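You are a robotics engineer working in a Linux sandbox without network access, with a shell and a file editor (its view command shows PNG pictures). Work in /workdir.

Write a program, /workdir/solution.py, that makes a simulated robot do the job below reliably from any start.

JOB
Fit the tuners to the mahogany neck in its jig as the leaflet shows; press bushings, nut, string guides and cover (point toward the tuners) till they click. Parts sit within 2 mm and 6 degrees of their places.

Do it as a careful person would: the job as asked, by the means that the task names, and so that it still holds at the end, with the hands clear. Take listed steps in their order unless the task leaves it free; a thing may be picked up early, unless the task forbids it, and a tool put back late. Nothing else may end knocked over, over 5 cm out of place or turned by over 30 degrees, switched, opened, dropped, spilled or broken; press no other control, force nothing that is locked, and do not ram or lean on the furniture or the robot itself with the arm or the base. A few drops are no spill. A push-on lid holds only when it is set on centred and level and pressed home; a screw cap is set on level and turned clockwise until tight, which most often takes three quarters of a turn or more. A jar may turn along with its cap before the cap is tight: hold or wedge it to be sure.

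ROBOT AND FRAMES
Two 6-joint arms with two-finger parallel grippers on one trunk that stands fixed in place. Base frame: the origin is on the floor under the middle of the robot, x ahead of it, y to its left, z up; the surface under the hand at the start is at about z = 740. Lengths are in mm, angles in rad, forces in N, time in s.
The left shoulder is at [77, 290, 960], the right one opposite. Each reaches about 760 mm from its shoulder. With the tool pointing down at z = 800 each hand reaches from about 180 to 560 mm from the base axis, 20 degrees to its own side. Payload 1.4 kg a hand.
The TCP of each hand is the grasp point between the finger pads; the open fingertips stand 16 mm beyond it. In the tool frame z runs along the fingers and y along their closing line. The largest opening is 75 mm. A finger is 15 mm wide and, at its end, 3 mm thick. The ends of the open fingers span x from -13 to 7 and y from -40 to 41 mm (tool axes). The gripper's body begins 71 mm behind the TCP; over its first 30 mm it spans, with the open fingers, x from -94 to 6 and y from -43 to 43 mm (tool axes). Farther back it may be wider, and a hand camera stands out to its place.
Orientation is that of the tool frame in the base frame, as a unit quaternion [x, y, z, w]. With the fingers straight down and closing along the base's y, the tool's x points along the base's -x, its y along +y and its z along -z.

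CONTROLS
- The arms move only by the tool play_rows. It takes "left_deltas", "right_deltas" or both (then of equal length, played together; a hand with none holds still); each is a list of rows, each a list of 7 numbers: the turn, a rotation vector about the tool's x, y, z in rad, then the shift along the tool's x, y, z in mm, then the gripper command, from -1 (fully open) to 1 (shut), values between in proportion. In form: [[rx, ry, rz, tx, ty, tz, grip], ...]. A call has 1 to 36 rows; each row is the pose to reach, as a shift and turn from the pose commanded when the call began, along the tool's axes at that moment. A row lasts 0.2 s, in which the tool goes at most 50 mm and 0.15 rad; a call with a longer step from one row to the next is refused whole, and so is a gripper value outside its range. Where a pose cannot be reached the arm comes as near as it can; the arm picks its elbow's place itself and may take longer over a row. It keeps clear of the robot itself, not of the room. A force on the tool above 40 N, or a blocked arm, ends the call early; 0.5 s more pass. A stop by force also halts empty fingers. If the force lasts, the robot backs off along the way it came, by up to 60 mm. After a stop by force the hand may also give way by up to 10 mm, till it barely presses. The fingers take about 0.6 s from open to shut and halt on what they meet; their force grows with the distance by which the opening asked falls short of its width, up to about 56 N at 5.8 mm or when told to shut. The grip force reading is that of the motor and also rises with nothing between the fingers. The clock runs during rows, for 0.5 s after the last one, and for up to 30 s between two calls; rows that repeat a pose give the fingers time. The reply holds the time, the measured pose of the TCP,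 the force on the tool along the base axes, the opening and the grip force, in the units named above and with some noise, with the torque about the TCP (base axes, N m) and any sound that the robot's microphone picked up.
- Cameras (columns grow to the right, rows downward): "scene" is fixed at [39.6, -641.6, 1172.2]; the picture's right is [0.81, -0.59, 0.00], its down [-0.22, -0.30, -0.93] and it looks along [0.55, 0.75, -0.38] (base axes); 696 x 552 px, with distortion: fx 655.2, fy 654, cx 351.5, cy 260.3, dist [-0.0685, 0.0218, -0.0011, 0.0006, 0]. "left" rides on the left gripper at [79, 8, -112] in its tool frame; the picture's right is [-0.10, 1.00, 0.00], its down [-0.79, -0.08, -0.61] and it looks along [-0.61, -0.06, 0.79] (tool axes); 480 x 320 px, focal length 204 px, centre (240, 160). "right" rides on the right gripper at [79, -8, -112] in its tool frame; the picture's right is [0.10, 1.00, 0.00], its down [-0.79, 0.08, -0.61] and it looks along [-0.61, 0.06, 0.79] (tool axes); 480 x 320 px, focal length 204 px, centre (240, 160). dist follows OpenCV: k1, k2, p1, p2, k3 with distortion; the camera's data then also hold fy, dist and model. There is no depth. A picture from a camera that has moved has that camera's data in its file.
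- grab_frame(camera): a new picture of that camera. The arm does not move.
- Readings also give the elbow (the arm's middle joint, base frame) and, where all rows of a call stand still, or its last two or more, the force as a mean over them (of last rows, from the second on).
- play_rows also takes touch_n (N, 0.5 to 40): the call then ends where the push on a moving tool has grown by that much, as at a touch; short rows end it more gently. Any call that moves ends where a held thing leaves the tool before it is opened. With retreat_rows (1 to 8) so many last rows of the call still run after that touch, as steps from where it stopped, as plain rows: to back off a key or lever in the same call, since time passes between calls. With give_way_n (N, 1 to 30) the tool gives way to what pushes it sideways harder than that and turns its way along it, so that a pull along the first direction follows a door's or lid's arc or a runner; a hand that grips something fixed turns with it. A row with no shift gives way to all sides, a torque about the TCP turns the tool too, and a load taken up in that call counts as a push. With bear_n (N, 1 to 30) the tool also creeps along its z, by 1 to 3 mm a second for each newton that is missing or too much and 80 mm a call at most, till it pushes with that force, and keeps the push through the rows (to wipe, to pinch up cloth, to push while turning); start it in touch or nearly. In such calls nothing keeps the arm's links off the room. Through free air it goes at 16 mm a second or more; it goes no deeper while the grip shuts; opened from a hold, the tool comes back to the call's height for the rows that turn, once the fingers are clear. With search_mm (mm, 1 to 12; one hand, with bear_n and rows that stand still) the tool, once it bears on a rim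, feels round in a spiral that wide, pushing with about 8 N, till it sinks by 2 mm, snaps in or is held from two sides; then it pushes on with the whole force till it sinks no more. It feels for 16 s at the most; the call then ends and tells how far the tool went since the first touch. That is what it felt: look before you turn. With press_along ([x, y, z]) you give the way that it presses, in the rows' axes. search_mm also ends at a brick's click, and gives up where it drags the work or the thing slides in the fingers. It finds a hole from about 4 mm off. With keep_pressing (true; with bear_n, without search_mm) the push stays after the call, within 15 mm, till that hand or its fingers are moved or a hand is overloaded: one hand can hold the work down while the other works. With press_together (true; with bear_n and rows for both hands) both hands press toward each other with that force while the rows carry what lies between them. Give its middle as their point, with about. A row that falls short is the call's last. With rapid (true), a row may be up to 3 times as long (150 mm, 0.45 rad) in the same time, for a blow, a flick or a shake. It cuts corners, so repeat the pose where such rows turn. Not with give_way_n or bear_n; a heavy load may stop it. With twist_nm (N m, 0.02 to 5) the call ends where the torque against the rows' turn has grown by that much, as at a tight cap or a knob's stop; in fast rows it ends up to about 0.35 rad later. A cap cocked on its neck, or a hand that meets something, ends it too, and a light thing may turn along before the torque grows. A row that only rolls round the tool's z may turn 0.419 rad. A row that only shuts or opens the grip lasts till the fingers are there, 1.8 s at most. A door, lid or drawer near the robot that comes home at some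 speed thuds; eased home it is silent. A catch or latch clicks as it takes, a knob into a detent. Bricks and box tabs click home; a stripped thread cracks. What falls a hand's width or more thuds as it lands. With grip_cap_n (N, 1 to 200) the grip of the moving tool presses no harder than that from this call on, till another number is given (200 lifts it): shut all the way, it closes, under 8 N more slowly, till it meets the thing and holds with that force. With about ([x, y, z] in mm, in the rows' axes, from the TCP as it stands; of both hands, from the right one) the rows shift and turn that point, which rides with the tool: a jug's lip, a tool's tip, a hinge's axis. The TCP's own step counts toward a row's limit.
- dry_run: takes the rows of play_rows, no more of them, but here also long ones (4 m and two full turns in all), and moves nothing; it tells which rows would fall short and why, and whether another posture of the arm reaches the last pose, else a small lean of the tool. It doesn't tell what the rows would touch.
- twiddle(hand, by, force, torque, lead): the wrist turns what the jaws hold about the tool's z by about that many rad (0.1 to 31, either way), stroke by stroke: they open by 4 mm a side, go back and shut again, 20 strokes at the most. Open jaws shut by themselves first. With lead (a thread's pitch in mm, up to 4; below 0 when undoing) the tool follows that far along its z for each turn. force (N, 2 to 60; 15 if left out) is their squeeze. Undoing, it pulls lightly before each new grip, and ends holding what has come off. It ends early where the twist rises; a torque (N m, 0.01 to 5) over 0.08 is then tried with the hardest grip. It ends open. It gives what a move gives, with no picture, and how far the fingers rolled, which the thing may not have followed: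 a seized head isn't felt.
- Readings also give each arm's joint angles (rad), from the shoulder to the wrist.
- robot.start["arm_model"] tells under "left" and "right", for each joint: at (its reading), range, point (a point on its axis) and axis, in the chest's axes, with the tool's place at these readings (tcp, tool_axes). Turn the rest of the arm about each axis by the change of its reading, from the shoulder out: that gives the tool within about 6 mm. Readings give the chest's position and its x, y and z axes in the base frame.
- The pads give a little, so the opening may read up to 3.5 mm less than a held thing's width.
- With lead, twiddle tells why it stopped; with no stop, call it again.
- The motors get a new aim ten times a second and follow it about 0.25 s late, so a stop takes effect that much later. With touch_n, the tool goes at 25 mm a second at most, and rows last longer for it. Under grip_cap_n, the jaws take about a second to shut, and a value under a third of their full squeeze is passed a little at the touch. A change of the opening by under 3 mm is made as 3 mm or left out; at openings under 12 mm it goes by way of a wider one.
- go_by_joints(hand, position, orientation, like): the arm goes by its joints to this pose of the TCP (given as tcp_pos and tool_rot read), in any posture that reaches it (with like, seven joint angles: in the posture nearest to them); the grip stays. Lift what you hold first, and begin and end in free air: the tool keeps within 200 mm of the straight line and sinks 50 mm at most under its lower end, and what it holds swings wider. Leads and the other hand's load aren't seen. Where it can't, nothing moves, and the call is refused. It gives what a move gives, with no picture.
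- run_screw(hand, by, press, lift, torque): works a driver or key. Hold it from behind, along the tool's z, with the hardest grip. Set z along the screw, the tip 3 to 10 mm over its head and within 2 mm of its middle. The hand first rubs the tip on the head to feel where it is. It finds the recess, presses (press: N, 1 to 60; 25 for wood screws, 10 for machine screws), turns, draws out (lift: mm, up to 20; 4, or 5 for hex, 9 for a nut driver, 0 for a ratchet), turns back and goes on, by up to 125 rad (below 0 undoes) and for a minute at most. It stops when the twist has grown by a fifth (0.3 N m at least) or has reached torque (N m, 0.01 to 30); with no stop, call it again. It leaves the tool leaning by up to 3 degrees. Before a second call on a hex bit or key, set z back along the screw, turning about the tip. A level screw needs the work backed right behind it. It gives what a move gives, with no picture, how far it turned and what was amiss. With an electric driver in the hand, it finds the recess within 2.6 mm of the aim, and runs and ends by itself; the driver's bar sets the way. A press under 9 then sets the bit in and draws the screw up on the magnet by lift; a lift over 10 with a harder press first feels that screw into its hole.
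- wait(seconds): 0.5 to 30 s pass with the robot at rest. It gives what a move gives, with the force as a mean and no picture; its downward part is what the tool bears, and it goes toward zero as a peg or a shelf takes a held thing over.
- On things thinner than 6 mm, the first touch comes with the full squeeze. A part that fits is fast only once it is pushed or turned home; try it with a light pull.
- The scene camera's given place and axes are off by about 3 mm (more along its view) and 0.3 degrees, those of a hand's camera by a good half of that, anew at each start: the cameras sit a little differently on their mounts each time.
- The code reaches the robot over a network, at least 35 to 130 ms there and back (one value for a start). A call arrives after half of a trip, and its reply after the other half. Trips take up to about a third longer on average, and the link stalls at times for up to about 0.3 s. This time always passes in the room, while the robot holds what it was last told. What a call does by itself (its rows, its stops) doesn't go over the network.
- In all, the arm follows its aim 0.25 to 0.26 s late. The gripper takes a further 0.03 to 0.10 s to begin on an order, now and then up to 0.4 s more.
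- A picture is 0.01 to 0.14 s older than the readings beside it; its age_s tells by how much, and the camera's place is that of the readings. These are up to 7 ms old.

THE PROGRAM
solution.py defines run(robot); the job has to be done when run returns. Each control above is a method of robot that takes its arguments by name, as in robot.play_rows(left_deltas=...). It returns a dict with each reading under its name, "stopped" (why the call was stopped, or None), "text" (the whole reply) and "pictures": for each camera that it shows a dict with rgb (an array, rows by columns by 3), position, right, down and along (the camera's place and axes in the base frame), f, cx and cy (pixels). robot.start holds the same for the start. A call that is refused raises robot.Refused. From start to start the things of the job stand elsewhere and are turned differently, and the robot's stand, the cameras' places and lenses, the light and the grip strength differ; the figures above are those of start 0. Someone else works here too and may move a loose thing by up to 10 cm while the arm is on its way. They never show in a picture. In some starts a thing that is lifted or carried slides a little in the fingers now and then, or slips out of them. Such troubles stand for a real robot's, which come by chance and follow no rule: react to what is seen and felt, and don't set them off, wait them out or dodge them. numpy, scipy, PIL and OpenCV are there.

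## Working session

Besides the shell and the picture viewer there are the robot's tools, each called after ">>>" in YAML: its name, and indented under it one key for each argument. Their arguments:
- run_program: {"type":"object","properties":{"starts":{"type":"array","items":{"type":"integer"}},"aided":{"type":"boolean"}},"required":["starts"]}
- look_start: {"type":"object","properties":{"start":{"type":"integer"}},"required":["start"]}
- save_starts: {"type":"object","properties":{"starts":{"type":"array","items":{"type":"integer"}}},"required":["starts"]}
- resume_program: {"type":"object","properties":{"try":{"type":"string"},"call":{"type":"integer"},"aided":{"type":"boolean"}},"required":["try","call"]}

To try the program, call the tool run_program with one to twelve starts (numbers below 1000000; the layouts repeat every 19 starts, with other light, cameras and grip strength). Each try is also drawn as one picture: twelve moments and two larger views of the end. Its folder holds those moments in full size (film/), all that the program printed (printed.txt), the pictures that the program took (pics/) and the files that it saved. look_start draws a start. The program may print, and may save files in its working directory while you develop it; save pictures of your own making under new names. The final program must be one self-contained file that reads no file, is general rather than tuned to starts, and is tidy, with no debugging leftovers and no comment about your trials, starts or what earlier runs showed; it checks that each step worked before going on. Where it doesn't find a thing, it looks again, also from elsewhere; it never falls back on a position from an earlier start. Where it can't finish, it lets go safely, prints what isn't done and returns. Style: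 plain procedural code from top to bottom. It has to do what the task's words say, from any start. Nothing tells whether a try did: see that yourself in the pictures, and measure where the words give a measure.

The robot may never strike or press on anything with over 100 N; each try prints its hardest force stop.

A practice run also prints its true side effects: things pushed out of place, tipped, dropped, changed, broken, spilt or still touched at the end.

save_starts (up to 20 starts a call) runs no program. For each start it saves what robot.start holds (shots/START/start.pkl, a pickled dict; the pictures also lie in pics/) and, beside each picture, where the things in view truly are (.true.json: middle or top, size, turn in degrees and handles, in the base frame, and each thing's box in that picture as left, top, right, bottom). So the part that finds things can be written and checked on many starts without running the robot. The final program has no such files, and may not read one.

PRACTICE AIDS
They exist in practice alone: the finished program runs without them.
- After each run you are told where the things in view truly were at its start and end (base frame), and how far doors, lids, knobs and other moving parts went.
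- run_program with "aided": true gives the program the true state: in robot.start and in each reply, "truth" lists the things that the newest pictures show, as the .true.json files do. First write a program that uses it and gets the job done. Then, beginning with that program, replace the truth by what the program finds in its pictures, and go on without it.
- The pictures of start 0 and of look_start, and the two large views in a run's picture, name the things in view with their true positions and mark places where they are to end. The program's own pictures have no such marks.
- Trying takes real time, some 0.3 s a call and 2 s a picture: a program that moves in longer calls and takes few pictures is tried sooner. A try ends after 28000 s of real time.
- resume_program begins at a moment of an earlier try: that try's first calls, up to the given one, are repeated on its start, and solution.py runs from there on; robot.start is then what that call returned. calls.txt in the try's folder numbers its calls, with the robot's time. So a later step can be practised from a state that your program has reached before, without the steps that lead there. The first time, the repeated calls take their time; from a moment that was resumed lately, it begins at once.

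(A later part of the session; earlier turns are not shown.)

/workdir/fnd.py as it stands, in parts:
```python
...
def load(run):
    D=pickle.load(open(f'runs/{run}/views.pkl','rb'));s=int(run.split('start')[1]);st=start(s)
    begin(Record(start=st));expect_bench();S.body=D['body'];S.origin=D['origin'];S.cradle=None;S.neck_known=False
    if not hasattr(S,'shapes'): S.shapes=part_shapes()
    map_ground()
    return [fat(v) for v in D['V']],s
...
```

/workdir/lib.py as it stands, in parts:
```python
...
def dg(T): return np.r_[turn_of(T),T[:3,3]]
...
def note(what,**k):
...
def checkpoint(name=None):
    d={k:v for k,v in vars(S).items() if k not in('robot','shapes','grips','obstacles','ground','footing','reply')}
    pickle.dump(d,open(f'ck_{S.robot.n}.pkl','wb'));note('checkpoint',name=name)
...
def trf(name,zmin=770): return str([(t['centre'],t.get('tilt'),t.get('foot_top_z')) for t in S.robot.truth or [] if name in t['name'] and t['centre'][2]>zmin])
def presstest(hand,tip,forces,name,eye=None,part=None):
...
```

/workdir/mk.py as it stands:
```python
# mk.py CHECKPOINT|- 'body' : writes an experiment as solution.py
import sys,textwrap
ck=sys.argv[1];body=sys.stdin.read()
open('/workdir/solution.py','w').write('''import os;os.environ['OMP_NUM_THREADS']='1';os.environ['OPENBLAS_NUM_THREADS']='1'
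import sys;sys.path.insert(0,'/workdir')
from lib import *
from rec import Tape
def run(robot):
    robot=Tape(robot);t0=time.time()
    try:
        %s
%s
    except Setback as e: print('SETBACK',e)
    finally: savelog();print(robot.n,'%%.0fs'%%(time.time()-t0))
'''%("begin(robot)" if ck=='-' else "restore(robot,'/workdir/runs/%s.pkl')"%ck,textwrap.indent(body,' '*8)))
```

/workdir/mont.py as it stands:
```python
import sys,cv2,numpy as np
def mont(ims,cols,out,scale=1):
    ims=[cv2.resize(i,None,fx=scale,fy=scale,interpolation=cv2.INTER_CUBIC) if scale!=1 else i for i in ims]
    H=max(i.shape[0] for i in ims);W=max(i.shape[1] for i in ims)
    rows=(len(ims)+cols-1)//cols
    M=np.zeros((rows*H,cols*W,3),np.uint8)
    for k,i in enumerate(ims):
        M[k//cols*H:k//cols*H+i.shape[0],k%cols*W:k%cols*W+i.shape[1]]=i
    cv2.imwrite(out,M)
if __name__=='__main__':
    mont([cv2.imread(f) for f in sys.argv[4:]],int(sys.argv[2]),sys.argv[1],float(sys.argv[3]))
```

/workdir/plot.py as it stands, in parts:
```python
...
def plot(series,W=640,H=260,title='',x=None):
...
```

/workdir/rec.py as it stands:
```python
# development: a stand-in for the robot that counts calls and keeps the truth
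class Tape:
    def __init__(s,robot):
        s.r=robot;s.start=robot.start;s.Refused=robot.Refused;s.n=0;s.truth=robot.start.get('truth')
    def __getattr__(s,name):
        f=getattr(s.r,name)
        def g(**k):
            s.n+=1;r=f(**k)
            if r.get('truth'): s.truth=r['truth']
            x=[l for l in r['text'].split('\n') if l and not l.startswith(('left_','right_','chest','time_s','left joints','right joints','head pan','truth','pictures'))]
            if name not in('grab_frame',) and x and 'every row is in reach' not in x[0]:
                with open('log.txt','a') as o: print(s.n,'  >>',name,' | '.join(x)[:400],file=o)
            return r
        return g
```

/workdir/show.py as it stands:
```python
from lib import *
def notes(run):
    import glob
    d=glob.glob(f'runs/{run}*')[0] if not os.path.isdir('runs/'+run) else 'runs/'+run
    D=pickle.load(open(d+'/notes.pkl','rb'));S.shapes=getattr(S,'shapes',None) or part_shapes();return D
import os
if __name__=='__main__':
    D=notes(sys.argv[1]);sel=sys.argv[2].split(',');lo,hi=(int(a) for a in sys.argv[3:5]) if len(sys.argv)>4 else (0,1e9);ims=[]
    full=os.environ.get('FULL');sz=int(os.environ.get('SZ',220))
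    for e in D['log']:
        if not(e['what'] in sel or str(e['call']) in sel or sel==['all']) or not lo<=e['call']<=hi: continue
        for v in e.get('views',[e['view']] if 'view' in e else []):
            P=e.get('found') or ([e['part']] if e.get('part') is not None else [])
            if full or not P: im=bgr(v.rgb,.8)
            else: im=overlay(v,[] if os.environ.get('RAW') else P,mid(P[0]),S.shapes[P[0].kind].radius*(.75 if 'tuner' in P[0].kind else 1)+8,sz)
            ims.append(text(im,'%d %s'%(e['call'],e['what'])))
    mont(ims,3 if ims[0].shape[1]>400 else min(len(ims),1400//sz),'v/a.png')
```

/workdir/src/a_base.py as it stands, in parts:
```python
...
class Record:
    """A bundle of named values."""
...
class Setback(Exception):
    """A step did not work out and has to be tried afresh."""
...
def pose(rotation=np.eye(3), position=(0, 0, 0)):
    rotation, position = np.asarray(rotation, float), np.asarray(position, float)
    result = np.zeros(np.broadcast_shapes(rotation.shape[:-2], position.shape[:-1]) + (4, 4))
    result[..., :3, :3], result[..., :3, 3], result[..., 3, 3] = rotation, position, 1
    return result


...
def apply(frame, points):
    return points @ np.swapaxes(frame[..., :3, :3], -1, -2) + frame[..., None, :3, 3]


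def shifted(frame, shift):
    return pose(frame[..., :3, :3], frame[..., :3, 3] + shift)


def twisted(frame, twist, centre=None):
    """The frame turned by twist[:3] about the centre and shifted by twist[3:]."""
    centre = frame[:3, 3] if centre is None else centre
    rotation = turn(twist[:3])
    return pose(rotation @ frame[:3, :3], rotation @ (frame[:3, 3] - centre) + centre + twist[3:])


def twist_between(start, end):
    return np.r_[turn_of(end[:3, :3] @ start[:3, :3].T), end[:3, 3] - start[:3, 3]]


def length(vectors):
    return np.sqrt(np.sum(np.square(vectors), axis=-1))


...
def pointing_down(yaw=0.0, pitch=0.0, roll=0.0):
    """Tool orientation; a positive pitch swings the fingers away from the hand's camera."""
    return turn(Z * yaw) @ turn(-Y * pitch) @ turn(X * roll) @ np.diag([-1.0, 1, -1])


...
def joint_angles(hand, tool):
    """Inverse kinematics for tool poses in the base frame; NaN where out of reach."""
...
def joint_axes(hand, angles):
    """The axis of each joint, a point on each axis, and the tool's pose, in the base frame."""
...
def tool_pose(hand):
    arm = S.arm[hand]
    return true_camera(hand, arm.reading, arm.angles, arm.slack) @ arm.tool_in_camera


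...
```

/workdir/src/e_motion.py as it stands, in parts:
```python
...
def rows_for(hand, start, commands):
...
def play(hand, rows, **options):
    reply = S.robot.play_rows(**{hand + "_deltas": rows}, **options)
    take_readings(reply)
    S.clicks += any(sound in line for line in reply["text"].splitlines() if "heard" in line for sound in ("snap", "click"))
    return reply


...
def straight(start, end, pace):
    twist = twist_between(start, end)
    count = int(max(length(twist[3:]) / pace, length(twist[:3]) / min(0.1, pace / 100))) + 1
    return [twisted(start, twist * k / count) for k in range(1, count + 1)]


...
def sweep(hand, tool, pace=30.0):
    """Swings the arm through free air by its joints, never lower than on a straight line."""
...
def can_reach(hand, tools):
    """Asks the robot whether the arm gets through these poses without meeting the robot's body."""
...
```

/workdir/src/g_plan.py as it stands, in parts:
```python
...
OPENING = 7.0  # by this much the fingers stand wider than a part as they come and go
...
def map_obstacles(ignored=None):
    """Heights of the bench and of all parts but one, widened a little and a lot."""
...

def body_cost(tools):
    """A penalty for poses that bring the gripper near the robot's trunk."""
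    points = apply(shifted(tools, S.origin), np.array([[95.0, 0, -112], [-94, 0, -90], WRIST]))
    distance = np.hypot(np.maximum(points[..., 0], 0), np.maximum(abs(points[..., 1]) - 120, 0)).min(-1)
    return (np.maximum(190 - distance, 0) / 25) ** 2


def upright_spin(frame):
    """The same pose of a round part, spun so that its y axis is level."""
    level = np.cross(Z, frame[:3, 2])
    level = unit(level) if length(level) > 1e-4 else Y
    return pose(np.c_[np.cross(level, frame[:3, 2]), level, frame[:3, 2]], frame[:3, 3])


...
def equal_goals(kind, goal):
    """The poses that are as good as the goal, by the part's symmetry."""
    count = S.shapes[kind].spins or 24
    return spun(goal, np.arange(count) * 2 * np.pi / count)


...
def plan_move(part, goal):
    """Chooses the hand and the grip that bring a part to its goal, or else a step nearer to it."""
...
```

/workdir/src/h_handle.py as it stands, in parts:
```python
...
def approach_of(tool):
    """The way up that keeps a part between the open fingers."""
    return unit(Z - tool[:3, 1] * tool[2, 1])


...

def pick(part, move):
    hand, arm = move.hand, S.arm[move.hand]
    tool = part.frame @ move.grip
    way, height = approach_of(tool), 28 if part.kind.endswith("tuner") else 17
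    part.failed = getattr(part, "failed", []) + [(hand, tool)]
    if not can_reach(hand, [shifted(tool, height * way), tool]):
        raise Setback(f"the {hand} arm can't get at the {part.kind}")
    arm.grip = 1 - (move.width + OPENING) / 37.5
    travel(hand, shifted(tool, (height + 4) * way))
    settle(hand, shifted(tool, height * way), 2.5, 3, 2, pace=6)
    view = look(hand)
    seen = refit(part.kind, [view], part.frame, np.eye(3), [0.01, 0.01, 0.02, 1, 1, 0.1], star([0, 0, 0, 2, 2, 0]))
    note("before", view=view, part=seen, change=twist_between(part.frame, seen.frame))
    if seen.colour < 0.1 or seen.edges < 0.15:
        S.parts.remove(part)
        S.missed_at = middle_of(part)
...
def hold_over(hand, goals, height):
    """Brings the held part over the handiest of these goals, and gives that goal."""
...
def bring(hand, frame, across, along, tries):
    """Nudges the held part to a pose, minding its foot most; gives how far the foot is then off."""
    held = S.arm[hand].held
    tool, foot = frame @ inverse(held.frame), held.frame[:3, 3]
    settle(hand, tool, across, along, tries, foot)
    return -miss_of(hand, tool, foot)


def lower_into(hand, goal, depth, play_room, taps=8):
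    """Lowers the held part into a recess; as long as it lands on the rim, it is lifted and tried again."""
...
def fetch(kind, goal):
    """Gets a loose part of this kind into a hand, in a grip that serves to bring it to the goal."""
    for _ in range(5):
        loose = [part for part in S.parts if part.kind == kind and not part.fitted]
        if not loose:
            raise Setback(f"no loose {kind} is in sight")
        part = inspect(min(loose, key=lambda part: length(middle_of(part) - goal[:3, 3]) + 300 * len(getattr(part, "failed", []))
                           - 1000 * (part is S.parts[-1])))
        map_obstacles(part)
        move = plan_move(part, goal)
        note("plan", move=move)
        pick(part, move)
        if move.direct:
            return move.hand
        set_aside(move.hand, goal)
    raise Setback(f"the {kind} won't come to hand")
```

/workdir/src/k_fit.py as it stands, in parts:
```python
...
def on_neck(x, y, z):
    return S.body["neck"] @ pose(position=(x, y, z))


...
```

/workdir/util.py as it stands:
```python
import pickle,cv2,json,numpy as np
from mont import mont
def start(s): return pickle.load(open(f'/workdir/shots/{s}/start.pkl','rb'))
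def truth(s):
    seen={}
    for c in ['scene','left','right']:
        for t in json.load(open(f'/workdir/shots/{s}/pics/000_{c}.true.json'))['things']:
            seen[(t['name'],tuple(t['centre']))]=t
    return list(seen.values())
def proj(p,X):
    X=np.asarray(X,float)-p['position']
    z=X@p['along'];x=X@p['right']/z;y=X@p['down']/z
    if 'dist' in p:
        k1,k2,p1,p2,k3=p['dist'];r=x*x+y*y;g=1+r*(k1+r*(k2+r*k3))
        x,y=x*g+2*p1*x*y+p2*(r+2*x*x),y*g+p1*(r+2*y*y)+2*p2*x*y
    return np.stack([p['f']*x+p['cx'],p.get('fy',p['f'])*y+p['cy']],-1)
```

```bash
cd /workdir; python - <<'E'
p='src/g_plan.py';s=open(p).read()
old=s[s.index('def body_cost('):s.index('def upright_spin')]
s=s.replace(old,'''def body_cost(tools):
    """A penalty for poses that bring the gripper near the robot's trunk, a wide box in front of the shoulders."""
    points = apply(shifted(tools, S.origin), np.array([[-44.0, 0, -77], [92, 0, -109], [-19, 0, -10]]))
    points[..., 1] = abs(points[..., 1])
    room = (length(np.maximum(points - [146, 418, 828], 0)) - [92, 37, 66]).min(-1)
    return np.where(room > -14, (np.maximum(20 - room, 0) / 12) ** 2, np.inf)


''')
open(p,'w').write(s)
p='src/h_handle.py';s=open(p).read()
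old=s[s.index('def pick(part, move):'):s.index('    arm.grip = 1 - (move.width + OPENING) / 37.5')]
s=s.replace(old,'''def feasible_move(part, goal):
    """The best move for a part among those that the robot says it can make."""
    map_obstacles(part)
    for _ in range(6):
        move = plan_move(part, goal)
        tool = part.frame @ move.grip
        part.failed = getattr(part, "failed", []) + [(move.hand, tool)]
        if can_reach(move.hand, [shifted(tool, 25 * approach_of(tool)), tool]):
            return move
    raise Setback(f"no arm gets at the {part.kind}")


def pick(part, move):
    hand, arm = move.hand, S.arm[move.hand]
    tool = part.frame @ move.grip
    way, height = approach_of(tool), 28 if part.kind.endswith("tuner") else 17
''')
s=s.replace('''        map_obstacles(part)
        move = plan_move(part, goal)
        note("plan"''','''        move = feasible_move(part, goal)
        note("plan"''')
open(p,'w').write(s)
E
python mk.py 032_start0/ck_572 <<'E'
kind="guide";place=(19,70.2,14-6.4);fit=FITS[kind]
hand = fetch(kind, shifted(on_neck(*place), fit.release * Z))
goal = hold_over(hand, equal_goals(kind, shifted(on_neck(*place), fit.release * Z)), fit.entry - fit.release + 7)
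goal = pose(goal[:3, :3], on_neck(*place)[:3, 3])
note("tool",t=dg(tool_pose(hand)),held=dg(S.arm[hand].held.frame),tr=trf("guide"))
checkpoint()
lower_into(hand, shifted(goal, max(fit.entry - 6, fit.release) * Z), min(6, fit.entry - fit.release), fit.aim)
bring(hand, shifted(goal, 1.3 * Z), 3, 1, 2)
checkpoint()
held=S.arm[hand].held
presstest(hand,held.frame[:3,3],(0,5,10,15,20,24,28),"guide",None,Record(kind=kind,frame=goal))
E
```

```text
(no output)
```

>>> resume_program:
  try: "runs/032_start0"
  call: 572
  aided: true

```text
start 0: the program ran to its end; ended at 896 s after 137 calls; force stops 0; side effects: tn guide0 is still touched; picture: runs/035_start0/film.png
truly, at the start (base frame, mm): mahogany neck middle [605.0, 210.0, 777.0], turned -89.0 degrees; bass side tuner middle [390.0, -178.0, 767.0], turned -9.0 degrees; bass side tuner middle [501.0, -172.0, 767.0], turned 24.0 degrees; bass side tuner middle [565.0, -140.0, 767.0], turned -104.0 degrees; treble side tuner middle [362.0, -264.0, 767.0], turned -27.0 degrees; treble side tuner middle [474.0, -252.0, 767.0], turned -153.0 degrees; treble side tuner middle [578.0, -270.0, 767.0], turned 39.0 degrees; tuner bushing middle [352.0, 190.0, 753.0], turned 86.0 degrees; tuner bushing middle [398.0, 351.0, 744.0], turned 168.0 degrees; tuner bushing middle [396.0, -75.0, 744.0], turned -90.0 degrees; tuner bushing middle [382.0, 43.0, 753.0], turned 158.0 degrees; tuner bushing middle [392.0, 246.0, 746.0], turned 94.0 degrees; tuner bushing middle [375.0, -12.0, 753.0], turned -56.0 degrees; bone nut middle [395.0, 410.0, 742.0], turned 178.0 degrees; truss rod cover middle [332.0, 259.0, 751.0], turned 0.0 degrees; string guide middle [317.0, 328.0, 744.0], turned 25.0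 degrees
truly, at the end (base frame, mm): mahogany neck middle [494.0, 222.0, 783.0], turned -90.0 degrees; bass side tuner middle [528.0, -59.0, 777.0], turned -90.0 degrees; bass side tuner middle [528.0, -19.0, 777.0], turned -90.0 degrees; bass side tuner middle [528.0, 21.0, 777.0], turned -90.0 degrees; treble side tuner middle [456.0, -19.0, 777.0], turned 90.0 degrees; treble side tuner middle [457.0, 21.0, 777.0], turned 90.0 degrees; treble side tuner middle [456.0, -59.0, 777.0], turned 90.0 degrees; tuner bushing middle [352.0, 190.0, 753.0], turned 86.0 degrees; tuner bushing middle [398.0, 351.0, 744.0], turned 168.0 degrees; tuner bushing middle [437.0, -112.0, 744.0], turned -85.0 degrees; tuner bushing middle [382.0, 43.0, 753.0], turned 158.0 degrees; tuner bushing middle [392.0, 246.0, 746.0], turned 94.0 degrees; tuner bushing middle [375.0, -12.0, 753.0], turned -56.0 degrees; bone nut middle [395.0, 410.0, 742.0], turned 178.0 degrees; truss rod cover middle [493.0, 58.0, 783.0], turned -90.0 degrees; string guide middle [417.0, 258.0, 766.0], turned 125.0 degrees
SETBACK the guide can't be brought to its place in this grip
709 60s
```

```bash
cd /workdir; cat runs/035*/log.txt | grep -v 'nudge\|settle' | cut -c1-260| head -80; SZ=170 python show.py 035 all
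```

```text
582 inspect views=m133/85%,m127/78% part=<guide [-167.2  349.4  741.8] t73 c0.58 e0.22> found=<guide [-167.7  349.1  741.8] t73 c0.71 e0.37>
583 plan move=hand=left width=11.30 direct=False cost=10.13
589 before view=m119/82% part=<guide [-167.5  349.3  741.8] t73 c0.89 e0.32> change=[-0.   0.   0.   0.2  0.2  0. ]
595 shut miss=[-0.2  0.1  0.   0.2 -0.5 -0.5] width=9.40
603 held view=m144/63% part=<guide [-81.9 285.2 750.8] t14 c0.00 e0.00>
620 inspect views=m129/51%,m139/61% part=<guide [-79.4 287.  740.3] t15 c0.00 e0.00> found=<guide [-79.6 288.5 742. ] t73 c0.71 e0.34>
621 plan move=hand=left width=11.30 direct=False cost=10.01
627 before view=m113/58% part=<guide [-79.7 287.9 742. ] t73 c0.58 e0.34> change=[-0.   0.   0.5 -0.1 -0.5 -0. ]
634 shut miss=[-0.8 -0.9 -0.6  4.7 -2.  -0.9] width=9.40
641 held view=m131/69% part=<guide [-79.5 343.5 751.9] t17 c0.00 e0.00>
658 inspect views=m137/52%,m104/57% part=<guide [-80.3 343.2 737.8] t17 c0.00 e0.00> found=<guide [-79.4 338.9 741.5] t73 c0.74 e0.40>
659 plan move=hand=left width=11.30 direct=False cost=7.99
664 before view=m115/57% part=<guide [-79.3 341.4 741.5] t73 c1.25 e0.32> change=[-0.  -0.   0.   0.1  2.5 -0. ]
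671 shut miss=[ 0.3 -0.  -0.  -0.8 -0.2  0.2] width=9.40
678 held view=m144/62% part=<guide [-77.9 286.7 752.8] t9 c0.00 e0.00>
694 inspect views=m145/55%,m140/60% part=<guide [-79.8 285.  739.6] t9 c0.00 e0.00> found=<guide [-79.2 286.  741.9] t73 c0.60 e0.31>
695 plan move=hand=left width=11.30 direct=True cost=5.73
701 before view=m154/69% part=<guide [-78.2 285.9 741.9] t73 c0.60 e0.31> change=[-0.  -0.  -0.4  1.  -0.1 -0. ]
708 shut miss=[-0.3  0.2  0.1  0.3  0.5 -0.2] width=9.40
```

View /workdir/v/a.png

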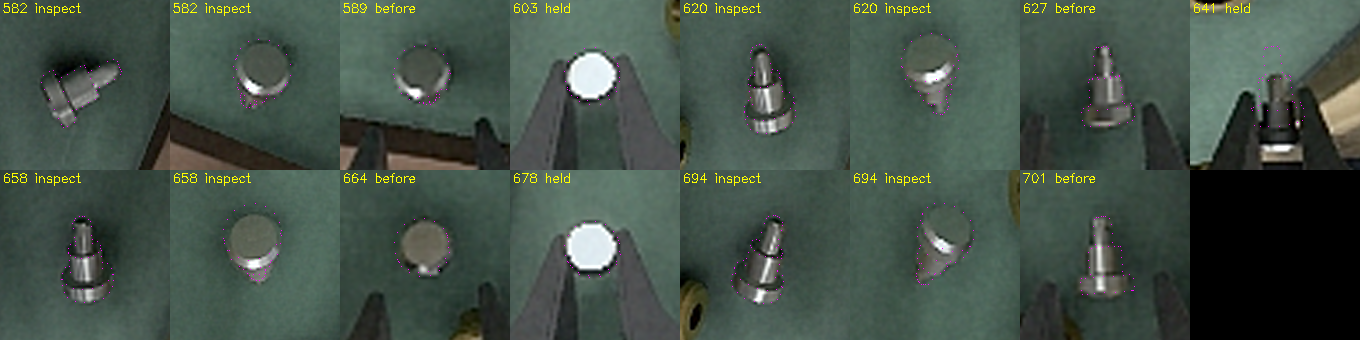

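```bash
cd /workdir; sed -n '/^621 plan/,/^641 held/p;/^695 plan/,$p' runs/035*/log.txt | cut -c1-200; grep -c settle runs/032*/log.txt; sed -n '/^448 pressplan/,/^462 touch/p;/^534 check/,/^554 check/p' runs/032*/log.txt | cut -c1-200
```

```text
621 plan move=hand=left width=11.30 direct=False cost=10.01
626 nudge ask=0.00,18.20,0.00,-14.40,6.40,0.90 cmd=0.00,18.20,0.00,-14.40,6.50,3.00 got=0,18,6,-21,0,0
626 settle miss=[0.5 1.3 1.1] across=2.50 q3=1.98
627 before view=m113/58% part=<guide [-79.7 287.9 742. ] t73 c0.58 e0.34> change=[-0.   0.   0.5 -0.1 -0.5 -0. ]
628 nudge ask=-6.50,16.60,0.00,-25.80,0.00,2.10 cmd=-12.90,16.60,0.00,-25.80,0.00,2.10 got=-7,21,0,-25,5,0
628 settle miss=[0.9 1.2 1.1] across=1.50 q3=1.98
629 nudge ask=-8.90,12.90,0.00,-19.50,-4.80,0.00 cmd=-8.90,12.90,0.00,-19.50,-10.40,0.00 got=-7,14,1,-24,0,5
629 settle miss=[-0.  -0.5 -0.3] across=1.50 q3=1.98
630 nudge ask=-1.50,11.90,0.00,-12.80,-3.90,-7.70 cmd=-1.50,11.90,0.00,-12.80,-3.90,-13.30 got=-4,10,-1,0,-2,-3
630 settle miss=[ 2.7 -1.8 -0.6] across=1.20 q3=1.98
631 nudge ask=0.00,5.60,-9.60,0.00,-5.70,-4.00 cmd=0.00,5.60,-16.00,0.00,-5.70,-4.00 got=0,4,-6,9,-2,-6
631 settle miss=[ 2.9 -2.  -0.5] across=1.20 q3=1.98
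632 nudge ask=0.00,4.10,-7.90,-3.30,-5.50,0.00 cmd=0.00,4.20,-7.90,-3.30,-5.50,0.00 got=-1,3,-7,7,-3,-1
632 settle miss=[ 2.7 -2.  -0.1] across=1.20 q3=1.97
633 nudge ask=0.00,0.00,-2.40,-8.70,-6.00,0.00 cmd=0.00,0.00,-2.40,-8.70,-6.00,0.00 got=0,-2,0,0,0,0
633 settle miss=[ 2.8 -1.9 -0.1] across=1.20 q3=1.97
634 shut miss=[-0.8 -0.9 -0.6  4.7 -2.  -0.9] width=9.40
640 nudge ask=0.00,18.00,4.20,-25.60,0.00,6.10 cmd=0.00,18.00,4.20,-25.60,0.00,15.70 got=0,19,9,-33,0,19
640 settle miss=[0.3 0.2 0.4] across=2 q3=1.90
641 held view=m131/69% part=<guide [-79.5 343.5 751.9] t17 c0.00 e0.00>
695 plan move=hand=left width=11.30 direct=True cost=5.73
700 nudge ask=-5.60,7.00,11.70,-17.90,0.00,-6.80 cmd=-12.00,7.00,11.70,-17.90,0.00,-16.40 got=-5,9,12,-21,1,-7
700 settle miss=[-0.4  1.8  0.7] across=2.50 q3=1.61
701 before view=m154/69% part=<guide [-78.2 285.9 741.9] t73 c0.60 e0.31> change=[-0.  -0.  -0.4  1.  -0.1 -0. ]
702 nudge ask=-4.30,11.20,10.10,-16.30,0.00,-8.30 cmd=-4.30,11.20,10.10,-16.30,0.00,-8.30 got=-9,10,17,-25,-1,-19
702 settle miss=[ 0.7 -0.9  2. ] across=1.50 q3=1.63
703 nudge ask=0.00,5.10,6.90,-15.20,-2.70,6.40 cmd=0.00,5.00,6.90,-15.20,-3.50,16.00 got=0,6,4,-14,-4,10
703 settle miss=[-1.3 -0.1 -0.8] across=1.50 q3=1.63
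704 nudge ask=0.00,7.50,9.10,-12.80,-1.90,0.00 cmd=0.00,7.50,9.10,-12.80,-1.90,0.00 got=0,5,9,-12,0,0
704 settle miss=[-0.7 -0.2 -1.3] across=1.20 q3=1.64
705 nudge ask=0.00,0.00,5.40,-6.00,-1.50,-3.00 cmd=0.00,0.00,5.40,-6.00,-1.50,-12.60 got=0,0,0,0,0,-1
705 settle miss=[-0.8 -0.4 -1. ] across=1.20 q3=1.64
706 nudge ask=0.00,2.60,0.00,0.00,-2.10,-0.70 cmd=0.00,2.60,0.00,0.00,-2.10,-1.00 got=0,0,0,0,0,0
706 settle miss=[-0.8 -0.2 -1. ] across=1.20 q3=1.64
707 nudge ask=0.00,2.80,0.00,0.00,-1.20,-0.60 cmd=0.00,2.80,0.00,0.00,-1.20,-0.60 got=0,0,0,0,0,0
707 settle miss=[-0.6 -0.2 -0.9] across=1.20 q3=1.64
708 shut miss=[-0.3  0.2  0.1  0.3  0.5 -0.2] width=9.40
64
448 pressplan hand=left cost=-0.22 yaw=330 pitch=20
450 nudge ask=-2.10,24.30,0.00,-6.90,0.00,-4.00 cmd=-2.10,24.40,0.00,-6.90,0.00,-13.60 got=-2,14,0,-14,-2,0
450 settle miss=[-2.4  1.7 -5.4] across=2 q3=1.41
451 nudge ask=-0.50,11.00,0.00,4.20,0.00,-2.60 cmd=-0.50,11.10,0.00,13.80,0.00,-2.60 got=-4,15,0,1,-3,-7
451 settle miss=[-0.2 -0.1  1.9] across=2 q3=1.41
452 standing view=m129/37% part=<guide [-19.2  71.6 778.9] t3 c0.67 e0.40> off=[-1.6  2.1 -0.  -0.4 -0.3  0.9]
454 nudge ask=0.00,4.20,0.00,2.00,-7.30,-2.30 cmd=0.00,4.30,0.00,2.00,-11.30,-2.30 got=2,7,-2,7,-5,-4
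454 settle miss=[ 0.3 -1.3  1.7] across=1.00 q3=1.41
455 nudge ask=0.00,0.00,-5.70,2.30,-4.30,0.00 cmd=0.00,0.00,-7.30,2.30,-4.30,0.00 got=-2,0,0,0,-2,2
455 settle miss=[ 0.8 -0.7  1.7] across=1.00 q3=1.41
456 nudge ask=0.00,0.00,-6.00,2.20,0.00,0.00 cmd=0.00,0.00,-6.00,2.20,0.00,0.00 got=-2,0,0,0,-3,0
456 settle miss=[1.5 0.2 1.5] across=1.00 q3=1.41
457 nudge ask=0.00,0.00,-5.20,0.70,5.40,0.00 cmd=0.00,0.00,-5.20,0.70,12.60,0.00 got=2,0,-2,0,5,-2
457 settle miss=[ 0.4 -0.9  1.2] across=1.00 q3=1.41
458 nudge ask=4.10,0.00,26.40,-39.50,8.30,3.50 cmd=8.90,0.00,37.60,-49.10,8.30,11.50 got=4,2,11,-33,5,7
458 settle miss=[-4.3  1.8 -4.6] across=1.00 q3=1.42
459 nudge ask=3.20,0.00,17.60,-6.60,5.70,0.00 cmd=3.20,0.00,17.60,-6.60,5.70,0.00 got=1,0,17,-8,4,0
459 settle miss=[-0.7 -0.1  0. ] across=1.00 q3=1.44
460 nudge ask=0.90,0.00,12.00,-14.70,0.00,0.00 cmd=0.90,0.00,12.00,-14.70,0.00,0.00 got=2,0,2,-2,0,0
460 settle miss=[-0.9  0.1 -2.5] across=1.50 q3=1.44
461 nudge ask=0.80,0.00,11.20,-12.60,0.00,0.00 cmd=0.80,0.00,11.20,-12.60,0.00,0.00 got=0,-2,2,-5,2,0
461 settle miss=[-1.   0.2 -2.1] across=1.50 q3=1.44
462 touch view=m149/42% part=<guide [-19.2  71.6 778.9] t3 c0.67 e0.40>
534 checkpoint name=None
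539 nudge ask=0.00,13.70,5.90,-18.30,6.00,0.00 cmd=0.00,13.70,5.90,-18.30,6.00,0.00 got=2,15,9,-28,11,-2
539 settle miss=[-1.  -0.9  1.3] across=2 q3=1.63
540 held view=m122/32% part=<cover [  1.3  77.  789.8] t0 c0.00 e0.00>
541 nudge ask=0.00,5.90,3.70,-8.40,-8.70,0.00 cmd=0.00,5.90,3.70,-8.40,-18.30,0.00 got=-2,9,0,-5,-7,-1
541 settle miss=[0.1 0.4 0.6] across=0.60 q3=1.63
542 nudge ask=0.00,9.10,6.90,-16.20,2.60,2.60 cmd=0.00,9.10,6.90,-16.20,12.20,8.20 got=0,5,0,-7,0,0
542 settle miss=[-0.8  0.1 -3.5] across=0 q3=1.63
542 tap before=[-0.1 -0.4 -0.6] off=[ 0.8 -0.1  3.5]
543 nudge ask=0.30,0.00,-11.50,19.50,0.00,2.80 cmd=0.30,0.00,-22.70,29.10,0.00,2.80 got=2,0,-2,5,2,7
543 settle miss=[-0.4  0.2  2.1] across=0.60 q3=1.63
544 nudge ask=0.50,0.00,-11.00,16.60,0.00,-4.00 cmd=0.50,0.00,-11.00,16.60,0.00,-13.60 got=0,2,-11,18,1,-7
544 settle miss=[ 0.6 -0.5  2.1] across=0.60 q3=1.62
545 nudge ask=0.00,0.00,-8.40,8.50,0.00,3.20 cmd=0.00,0.00,-8.40,8.50,0.00,12.80 got=0,4,-3,3,0,1
545 settle miss=[ 0.2 -0.6  2.2] across=0.60 q3=1.62
546 nudge ask=0.60,0.00,-9.30,10.40,0.00,2.30 cmd=0.60,0.00,-9.30,10.40,0.00,2.40 got=0,0,-7,7,0,0
546 settle miss=[-0.3 -0.3  0.7] across=0.60 q3=1.61
547 nudge ask=0.00,0.00,26.00,-38.40,-2.80,0.00 cmd=0.00,0.00,37.20,-48.00,-10.00,0.00 got=0,1,5,-21,-3,2
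547 settle miss=[-2.6  2.1 -4.5] across=0 q3=1.62
547 tap before=[ 0.3  0.3 -0.7] off=[ 2.6 -2.1  4.5]
548 nudge ask=0.00,-12.50,17.70,-5.30,0.00,-4.00 cmd=0.00,-28.30,17.70,-5.30,0.00,-12.00 got=0,-5,14,-14,0,-2
548 settle miss=[-2.   1.6  2.3] across=0.60 q3=1.63
549 nudge ask=0.00,-12.70,12.50,0.00,0.00,-2.60 cmd=0.00,-12.60,12.50,0.00,0.00,-2.60 got=0,-9,14,-1,0,0
549 settle miss=[ 1.  -0.6  2.4] across=0.60 q3=1.64
550 nudge ask=0.00,-4.90,0.00,-0.90,0.00,0.00 cmd=0.00,-4.80,0.00,-1.70,0.00,0.00 got=2,-3,9,-4,0,-1
550 settle miss=[ 2.4 -1.5  3.2] across=0.60 q3=1.65
551 nudge ask=0.00,-5.40,0.00,-7.10,-0.50,-1.70 cmd=0.00,-5.40,0.00,-7.10,-0.50,-2.50 got=-2,-2,0,0,0,-2
551 settle miss=[ 2.3 -0.8  2.1] across=0.60 q3=1.65
552 nudge ask=0.00,0.00,22.10,-41.60,0.00,-3.50 cmd=0.00,0.00,29.30,-41.60,0.00,-3.50 got=0,-5,26,-37,-4,-7
552 settle miss=[ 2.7 -1.2 -1. ] across=0 q3=1.68
552 tap before=[-2.3  0.8 -2.1] off=[-2.7  1.2  1. ]
554 checkpoint name=None
```

```bash
cd /workdir; ls *.py; cat simarm.py | head -60; grep -l "ft_force\|moment" *.py; python - <<'E'
import pickle
s=pickle.load(open('shots/0/start.pkl','rb'))
print({k:v for k,v in s.items() if k.startswith('left')})
E
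```

```text
ba0.py
ba1.py
ba2.py
ba3.py
crops.py
dev.py
dims.py
exp_tuner.py
fing.py
fnd.py
km.py
km2.py
lib.py
mk.py
mont.py
nk.py
plot.py
rec.py
show.py
simarm.py
solution.py
t.py
util.py
from lib import *
class Sim:
    def __init__(s,seed):
        s.start=start(0);s.g=np.random.default_rng(seed);s.k=s.g.uniform(.8,1.25,6);s.nz=np.zeros(3);s.rep=dict(s.start);s.rep['stopped']=None
    def put(s,hand,C): s.C=C;s.q=joint_angles(hand,C);s.F=inverse(joint_axes(hand,s.q)[2])@C;return s.out(hand)
    def out(s,hand):
        R=joint_axes(hand,s.q)[2]@s.F;r=s.rep
        r[hand+'_tcp_pos']=(R[:3,3]+s.g.normal(size=3)*.03).round(1);r[hand+'_tool_rot']=Rotation.from_matrix(R[:3,:3]).as_quat().round(3);r[hand+'_joint angles']=np.insert((s.q/.0016).round()*.0016,2,0).round(3);return r
    def play_rows(s,**k):
        hand='left' if 'left_deltas' in k else 'right';C0=s.C
        for row in k[hand+'_deltas']:
            N=C0@pose(turn(row[:3]),row[3:6]);tw=twist_between(s.C,N)
            for i in (.5,1):
                a=np.exp(-(length(tw[3:])+100*length(tw[:3]))/2/4);s.nz=a*s.nz+np.sqrt(1-a*a)*s.g.normal(size=3)*.5
                c=joint_angles(hand,shifted(twisted(s.C,tw*i),s.nz));b=friction_band(s.q)*s.k;s.q=np.clip(s.q,c-b,c+b)
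            s.C=N
        return s.out(hand)
def test(fn,steps,reps=25):
  for hand,pos,yaw,pitch in (('right',(430,-100,830),.4,0),('right',(600,-100,830),.2,.5),('left',(330,300,830),1.,.2),('left',(500,0,830),-.4,.45)):
    o=[];C=pose(pointing_down(yaw,pitch),pos)
    for rep in range(reps):
        R=Sim(rep);begin(R);S.origin=np.zeros(3);S.state[:]=0;rng=R.g
        take_readings(R.put(hand,shifted(C,Z*35)));T=shifted(C,np.r_[rng.normal(size=2)*3,0]);glide(hand,shifted(T,Z*14),8);row=[]
        T=shifted(T,np.r_[rng.normal(size=2)*.7,0]);P=pose(position=12*Z)
        for dz in steps:
            fn(hand,shifted(T,Z*dz));row.append(twist_between(tool_pose(hand)@P,shifted(T,Z*dz)@P))
        o.append(row)
    o=np.array(o);print('%.2f'%S.arm[hand].angles[2],'xy',np.sqrt((o[...,3:5]**2).sum(2).mean(0)).round(1),'z',np.sqrt((o[...,5]**2).mean(0)).round(1),o[:,-1,5].mean().round(1),'deg',(np.sqrt((o[:,-1,:3]**2).sum(1).mean())/DEG).round(1))
if __name__=='__main__':
    test(lambda h,T:glide(h,T,3),(7,3,1,0));print()
    test(nudge,(7,3,1,0));print()
    test(nudge,(6,2,2,2,2))
km.py
{'left_tcp_pos': [304.3, 139.0, 961.0], 'left_tool_rot': [0.002, 1.0, 0.002, 0.004], 'left_ft_force': [0.0, 0.0, -0.5], 'left_moment': [0.0, -0.01, 0.01], 'left_grip_width': 75.1, 'left_finger_force': 0.1, 'left_joint angles': [0.513, 0.218, 0.0, 1.656, 1.26, 1.578, 0.51], 'left_elbow': [127.0, 261.9, 1218.0]}
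```

```bash
cd /workdir; python mk.py - <<'E'
rng=np.random.default_rng(1);S.origin=np.zeros(3);S.state[:]=0;R=[]
sweep("right",PARKED["right"])
hand="left";arm=S.arm[hand]
for pos,yaw,pitch in (((330,300,860),.6,.2),((520,0,860),-.4,.45),((450,60,860),-.4,.0)):
    T0=pose(pointing_down(yaw,pitch),pos);sweep(hand,T0)
    C=arm.reading.copy();L=[];C0=C.copy()
    for k in range(130):
        size=rng.choice([.5,1,2,4])
        N=twisted(C,np.r_[rng.normal(size=3)*size/300,rng.normal(size=3)*size]+(0.15*twist_between(C,C0) if size>1.5 else 0))
        r=play(hand,rows_for(hand,C,straight(C,N,3)+[N]*(3 if k%2 else 0)));C=N
        e=dict(C=C,size=size,R=arm.reading,q=arm.angles,f=arm.force,m=np.array(r['left_moment']),text=r['text'] if k<2 else '')
        if k%2==0:
            w=robot.wait(seconds=2.0);e['fw']=np.array(w['left_ft_force']);e['mw']=np.array(w['left_moment']);e['pw']=np.array(w['left_tcp_pos']);e['tw']=w['text'] if k<2 else ''
        p=robot.grab_frame(camera=hand)['pictures'][hand] if k%10==0 else None
        if p: e['cam']={a:b for a,b in p.items() if a!='rgb'}
        L.append(e)
    R.append(L)
pickle.dump((R,arm.model),open('lag.pkl','wb'))
E
```

```text
(no output)
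```

>>> run_program:
  starts: [0]
  aided: true

```text
start 0: the program ran to its end; ended at 1007 s after 628 calls; force stops 0; side effects: none; picture: runs/036_start0/film.png
truly, at the start (base frame, mm): mahogany neck middle [605.0, 210.0, 777.0], turned -89.0 degrees; bass side tuner middle [390.0, -178.0, 767.0], turned -9.0 degrees; bass side tuner middle [501.0, -172.0, 767.0], turned 24.0 degrees; bass side tuner middle [565.0, -140.0, 767.0], turned -104.0 degrees; treble side tuner middle [362.0, -264.0, 767.0], turned -27.0 degrees; treble side tuner middle [474.0, -252.0, 767.0], turned -153.0 degrees; treble side tuner middle [578.0, -270.0, 767.0], turned 39.0 degrees; tuner bushing middle [352.0, 190.0, 753.0], turned 86.0 degrees; tuner bushing middle [398.0, 351.0, 744.0], turned 168.0 degrees; tuner bushing middle [396.0, -75.0, 744.0], turned -90.0 degrees; tuner bushing middle [382.0, 43.0, 753.0], turned 158.0 degrees; tuner bushing middle [392.0, 246.0, 746.0], turned 94.0 degrees; tuner bushing middle [375.0, -12.0, 753.0], turned -56.0 degrees; bone nut middle [395.0, 410.0, 742.0], turned 178.0 degrees; truss rod cover middle [332.0, 259.0, 751.0], turned 0.0 degrees; string guide middle [317.0, 328.0, 744.0], turned 25.0 degrees
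truly, at the end (base frame, mm): mahogany neck middle [605.0, 210.0, 777.0], turned -89.0 degrees; bass side tuner middle [390.0, -178.0, 767.0], turned -9.0 degrees; bass side tuner middle [501.0, -172.0, 767.0], turned 24.0 degrees; treble side tuner middle [362.0, -264.0, 767.0], turned -27.0 degrees; treble side tuner middle [474.0, -252.0, 767.0], turned -153.0 degrees; treble side tuner middle [578.0, -270.0, 767.0], turned 39.0 degrees; tuner bushing middle [352.0, 190.0, 753.0], turned 86.0 degrees; tuner bushing middle [398.0, 351.0, 744.0], turned 168.0 degrees; tuner bushing middle [396.0, -75.0, 744.0], turned -90.0 degrees; tuner bushing middle [382.0, 43.0, 753.0], turned 158.0 degrees; tuner bushing middle [392.0, 246.0, 746.0], turned 94.0 degrees; tuner bushing middle [375.0, -12.0, 753.0], turned -56.0 degrees; bone nut middle [395.0, 410.0, 742.0], turned 178.0 degrees; truss rod cover middle [332.0, 259.0, 751.0], turned 0.0 degrees; string guide middle [317.0, 328.0, 744.0], turned 25.0 degrees; string guide middle [409.0, 133.0, 744.0], turned 160.0 degrees
628 247s
```

```bash
cd /workdir; cat plot.py | head -30; cat > t.py <<'E'
from lib import *
R,model=pickle.load(open('runs/036_start0/lag.pkl','rb'))
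S.arm={'left':Record(model=model)}
print(R[0][1]['text'][:900]);print(R[0][0]['tw'][:500]);print(R[0][0]['cam'])
for L in R[:2]:
  for e in L[20:44]:
    ax,pt,_=joint_axes('left',e['q']);J=np.c_[ax,np.cross(ax,e['R'][:3,3]-pt)]
    lag=lambda f,m:-J@np.r_[m*1e3,f]/STIFFNESS*1e3
    d=(joint_angles('left',e['C'])-joint_angles('left',e['R']))*1e3
    print(e['size'],d.round().astype(int),lag(e['f'],e['m']).round().astype(int),lag(e['fw'],e['mw']).round().astype(int) if 'fw' in e else '')
  print()
E
python t.py
```

```text
import cv2,numpy as np
COL=[(0,0,255),(0,160,0),(255,0,0),(0,160,200),(200,0,200),(160,160,0),(0,0,0)]
def plot(series,W=640,H=260,title='',x=None):
    im=np.full((H,W,3),255,np.uint8);A=np.concatenate([np.ravel(s) for s in series]);lo,hi=A.min(),A.max()+1e-9
    for v in np.linspace(lo,hi,7):
        y=int(H-10-(v-lo)/(hi-lo)*(H-30));cv2.line(im,(45,y),(W,y),(220,220,220));cv2.putText(im,'%.3g'%v,(0,y+4),0,.4,(0,0,0))
    for s,c in zip(series,COL):
        s=np.asarray(s);xx=np.linspace(0,1,len(s)) if x is None else (np.array(x)-min(x))/np.ptp(x)
        P=np.c_[50+xx*(W-60),H-10-(s-lo)/(hi-lo)*(H-30)].astype(np.int32);cv2.polylines(im,[P],False,c,1,cv2.LINE_AA)
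        for p in P: cv2.circle(im,tuple(int(a) for a in p),1,c,-1)
    cv2.putText(im,title,(60,14),0,.5,(0,0,0));return im
time_s: 10.8
left_tcp_pos: [330.9, 300.5, 858.1]
left_tool_rot: [-0.298, 0.949, 0.031, 0.097]
left_ft_force: [2.2, 0.2, 0.4]
left_mean force: [1.32, -0.38, 0.36]
left_moment: [-0.02, 0.04, 0.05]
left_grip_width: 75.1
left_finger_force: 0.0
left_joint angles: [-0.021, 0.093, 0.0, 2.215, 0.663, 1.684, 0.578]
left_elbow: [104.2, 301.0, 1222.9]
right_tcp_pos: [249.2, -521.6, 928.2]
right_tool_rot: [0.297, 0.955, -0.002, 0.001]
right_ft_force: [0.6, -0.3, 1.1]
right_mean force: [0.86, -1.03, 0.15]
right_moment: [-0.03, 0.04, -0.02]
right_grip_width: 75.1
right_finger_force: 0.1
right_joint angles: [-0.829, 0.248, 0.0, 1.751, 1.138, 1.574, -0.225]
right_elbow: [116.9, -363.0, 1216.0]
left joints allow a turn about the tool's z of: [2.793, -1.396]
chest position: [0.2, 0.1, 959.9]
chest axes: [[1.0, 0.0, 0.0], [0.0, 1.0, 0.0], [0.0, 0.0, 1.0]]
time_s: 9.3
left_tcp_pos: [331.5, 299.6, 859.2]
left_tool_rot: [-0.296, 0.95, 0.03, 0.097]
left_ft_force: [1.2, -0.2, 0.8]
left_mean force: [1.3, -0.51, -0.07]
left_moment: [-0.01, 0.04, -0.01]
left_grip_width: 75.1
left_finger_force: 0.0
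left_joint angles: [-0.017, 0.093, 0.0, 2.211, 0.668, 1.684, 0.578]
left_elbow: [104.2, 301.0, 1222.9]
right_tcp_pos: [249.2, -521.6, 928.2]
right_tool_rot: [0.297, 0.955, -0.002, 0.001]
right_ft_force: [0.9, -1.2, 0.7]
right_mean force: [1.2, -0.96, 0.22]
righ
{'position': array([244.7, 249.7, 952.8]), 'right': array([-0.49,  0.87,  0.02]), 'down': array([0.58, 0.3 , 0.76]), 'along': array([ 0.66,  0.38, -0.65]), 'f': 204.0, 'cx': 240.0, 'cy': 160.0, 'age_s': 0.078}
4.0 [17  8 -3 -5  8  8] [ 2 -1  0  0 -9  8] [  3   3   7  31 -16   2]
2.0 [10  7 -3 -3 -2 -2] [ 1 -1  4 31 -6 -3] 
4.0 [ 7 21 -4 -6  0 -8] [-4  1  2  3 21 -6] [-1  1  5 18  9 -3]
2.0 [ 8  6 -6  9  2 -9] [-1  2  6 32  5 -1] 
0.5 [ 9  6 -4  4  2 -8] [-3 -3  3 36 11 -7] [-1  1  7 47  3 -6]
4.0 [  7  26 -24  10   2  -4] [ -2  -4 -11 -55  10   7] 
4.0 [ 14  18 -21  10  -1   1] [  4  -1  -4 -19 -18   9] [ 1 -2 -3 -4 -8  8]
2.0 [  8  17 -17   4  -5  -6] [  1   0  -2 -10  -6   1] 
4.0 [17 23 -1 -3  5 -4] [  4   7   7  11 -15   4] [  4   2   3   9 -19  -2]
1.0 [18 20 -5 -1  6  5] [  3   7  14  53 -17   3] 
1.0 [14 15 -9  9  3  1] [ 1  5 11 43 -4 -3] [ 0  4  8 37  6 -5]
0.5 [ 16  13 -12  13   4   4] [ 1  3  9 51 -1 -5] 
1.0 [ 16  13 -11  11   1   1] [  4   1   0   1 -15   1] [  5  -1  -1   0 -20   1]
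2.0 [10  8 -7  8 -6 -5] [-1  4 10 53  1 -6] 
2.0 [  9   6  -7  13 -13  -6] [ 1  0 11 77 -6 -7] [ 1  1  6 36 -5 -4]
2.0 [10 10  1 -5 -8 -3] [-2  5  7 16  3 -4] 
1.0 [14  4 -2 -4 -5  1] [ 0  2  6 25  2 -1] [ 1  1  5 25 -5 -1]
4.0 [ 11  24 -20  -3 -11  -7] [ -2  -2  -8 -46   8   4] 
1.0 [ 10  21 -16  -5 -12  -9] [ -1  -3  -8 -41   4   1] [  1   1  -3 -29  -4   1]
0.5 [ 12  20 -15  -6  -8  -5] [  1  -1  -4 -21  -4  -1] 
2.0 [15  9 -8 -3 -6 -3] [  3   2   9  49 -17  -4] [ 1  0  4 22 -9  3]
4.0 [ 9 24 -3 -4 -6 -5] [-1  2  2  4  6 -3] 
4.0 [15  9 -4  7 -6  3] [  3   3  10  52 -15  -4] [ 1  5 13 62 -9 -5]
0.5 [16  9 -6  8 -4  4] [  2   0   2  17 -12   1] 

1.0 [ -3 -12  24 -19   2   9] [   3   -1  -11 -100  -14    8] [  -5  -12  -17 -106   13    1]
0.5 [ -4 -11  22 -13   0  10] [ -5  -8 -12 -76  11  -3] 
2.0 [ -5 -12  23 -15  -1  14] [  -1   -8  -18 -136    2    2] [   3  -11  -18 -133  -10    7]
0.5 [ -5 -19  38 -22  -4  10] [  -4   -4  -13 -110    8    5] 
1.0 [ -2 -27  46 -21   0  13] [-2  0  3 33  3  2] [-1  0  3 34  3 -3]
0.5 [ -2 -32  56 -30   1  14] [ 0  4  7 53 -1  0] 
4.0 [ -4 -37  33 -26   0  12] [ -2   9  21 148   3  -3] [ -2   6  14 103   1  -4]
1.0 [ -1 -28  17 -15   8  11] [ 2 -1  4 47  0 -3] 
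2.0 [ -2 -22   7 -13   3  13] [  1   1  -4 -38  -4   2] [ -1 -12  -9 -26   3   3]
1.0 [ -3 -19  29 -22   7  12] [  3 -10 -14 -79  -7   4] 
1.0 [ -1 -12  19 -17   4   9] [  1  -6 -13 -88  -1   2] [ -3  -5 -10 -66   6  -1]
2.0 [ 0 -7 13 -7  6  4] [  -2   -8  -16 -107    7    1] 
0.5 [  1 -12  21 -10   6   7] [ -2   1  -7 -65   4   0] [  7  -3  -9 -66 -15   6]
1.0 [ 1 -6 11 -5  4  2] [   5   -7  -15 -109   -8    4] 
2.0 [ 1 -6 11 -5 10 13] [  -4  -11  -16 -104   12   -3] [  6 -10 -15 -89 -13   8]
0.5 [ 0 -6 12 -4  8 10] [  4 -12 -15 -87 -10   7] 
1.0 [  1 -12  27 -16   8  11] [ 6 -7 -4 -1 -9  4] [ -2  -2  -8 -67   5   0]
2.0 [  1 -25  33 -18  10  14] [  5   6  10  70 -12   4] 
0.5 [  1 -29  42 -23   9  15] [ 2 11 15 96 -4  2] [ 1  4  7 49  3 -2]
4.0 [ -2 -41  43 -20   1   8] [-1  5 11 78  0 -2] 
1.0 [  1 -38  36 -22   8  14] [-2 -3  2 33  7 -1] [-2  0  0  2  4  1]
0.5 [  1 -30  23 -13   9  12] [-2 -2  1 20  5  3] 
4.0 [ -5 -25  30 -20   0   7] [ -1  -8  -8 -40   0  -3] [  1 -12 -14 -78  -1  -1]
0.5 [ -4 -29  39 -26   1   8] [ -7  -6  -6 -28  21  -6] 
```

```bash
cd /workdir; cat > t.py <<'E'
from lib import *
from plot import plot
R,model=pickle.load(open('runs/036_start0/lag.pkl','rb'))
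S.arm={'left':Record(model=model)};ims=[]
for L in R:
    qc=np.array([joint_angles('left',e['C']) for e in L]);qm=np.array([joint_angles('left',e['R']) for e in L])
    print('q3',qm[:,2].mean(),'creep',np.std([e['pw']-e['R'][:3,3] for e in L if 'pw' in e],0), 'nan',np.isnan(qc).any(1).sum())
    qc=np.nan_to_num(qc,nan=qm.mean(0)[2]) if 0 else np.where(np.isnan(qc),qm,qc)
    for j in (0,2,4): ims.append(plot([(qc[:70,j]-qm[0,j])*1e3,(qm[:70,j]-qm[0,j])*1e3],460,250,'j%d'%(j+1)))
mont(ims,3,'v/a.png')
E
python t.py
```

```text
q3 2.238087942389031 creep [0.16 0.16 0.13] nan 0
q3 0.9082916775167007 creep [0.23 0.25 0.3 ] nan 0
q3 0.7892574320813583 creep [0.2  0.21 0.2 ] nan 5
```

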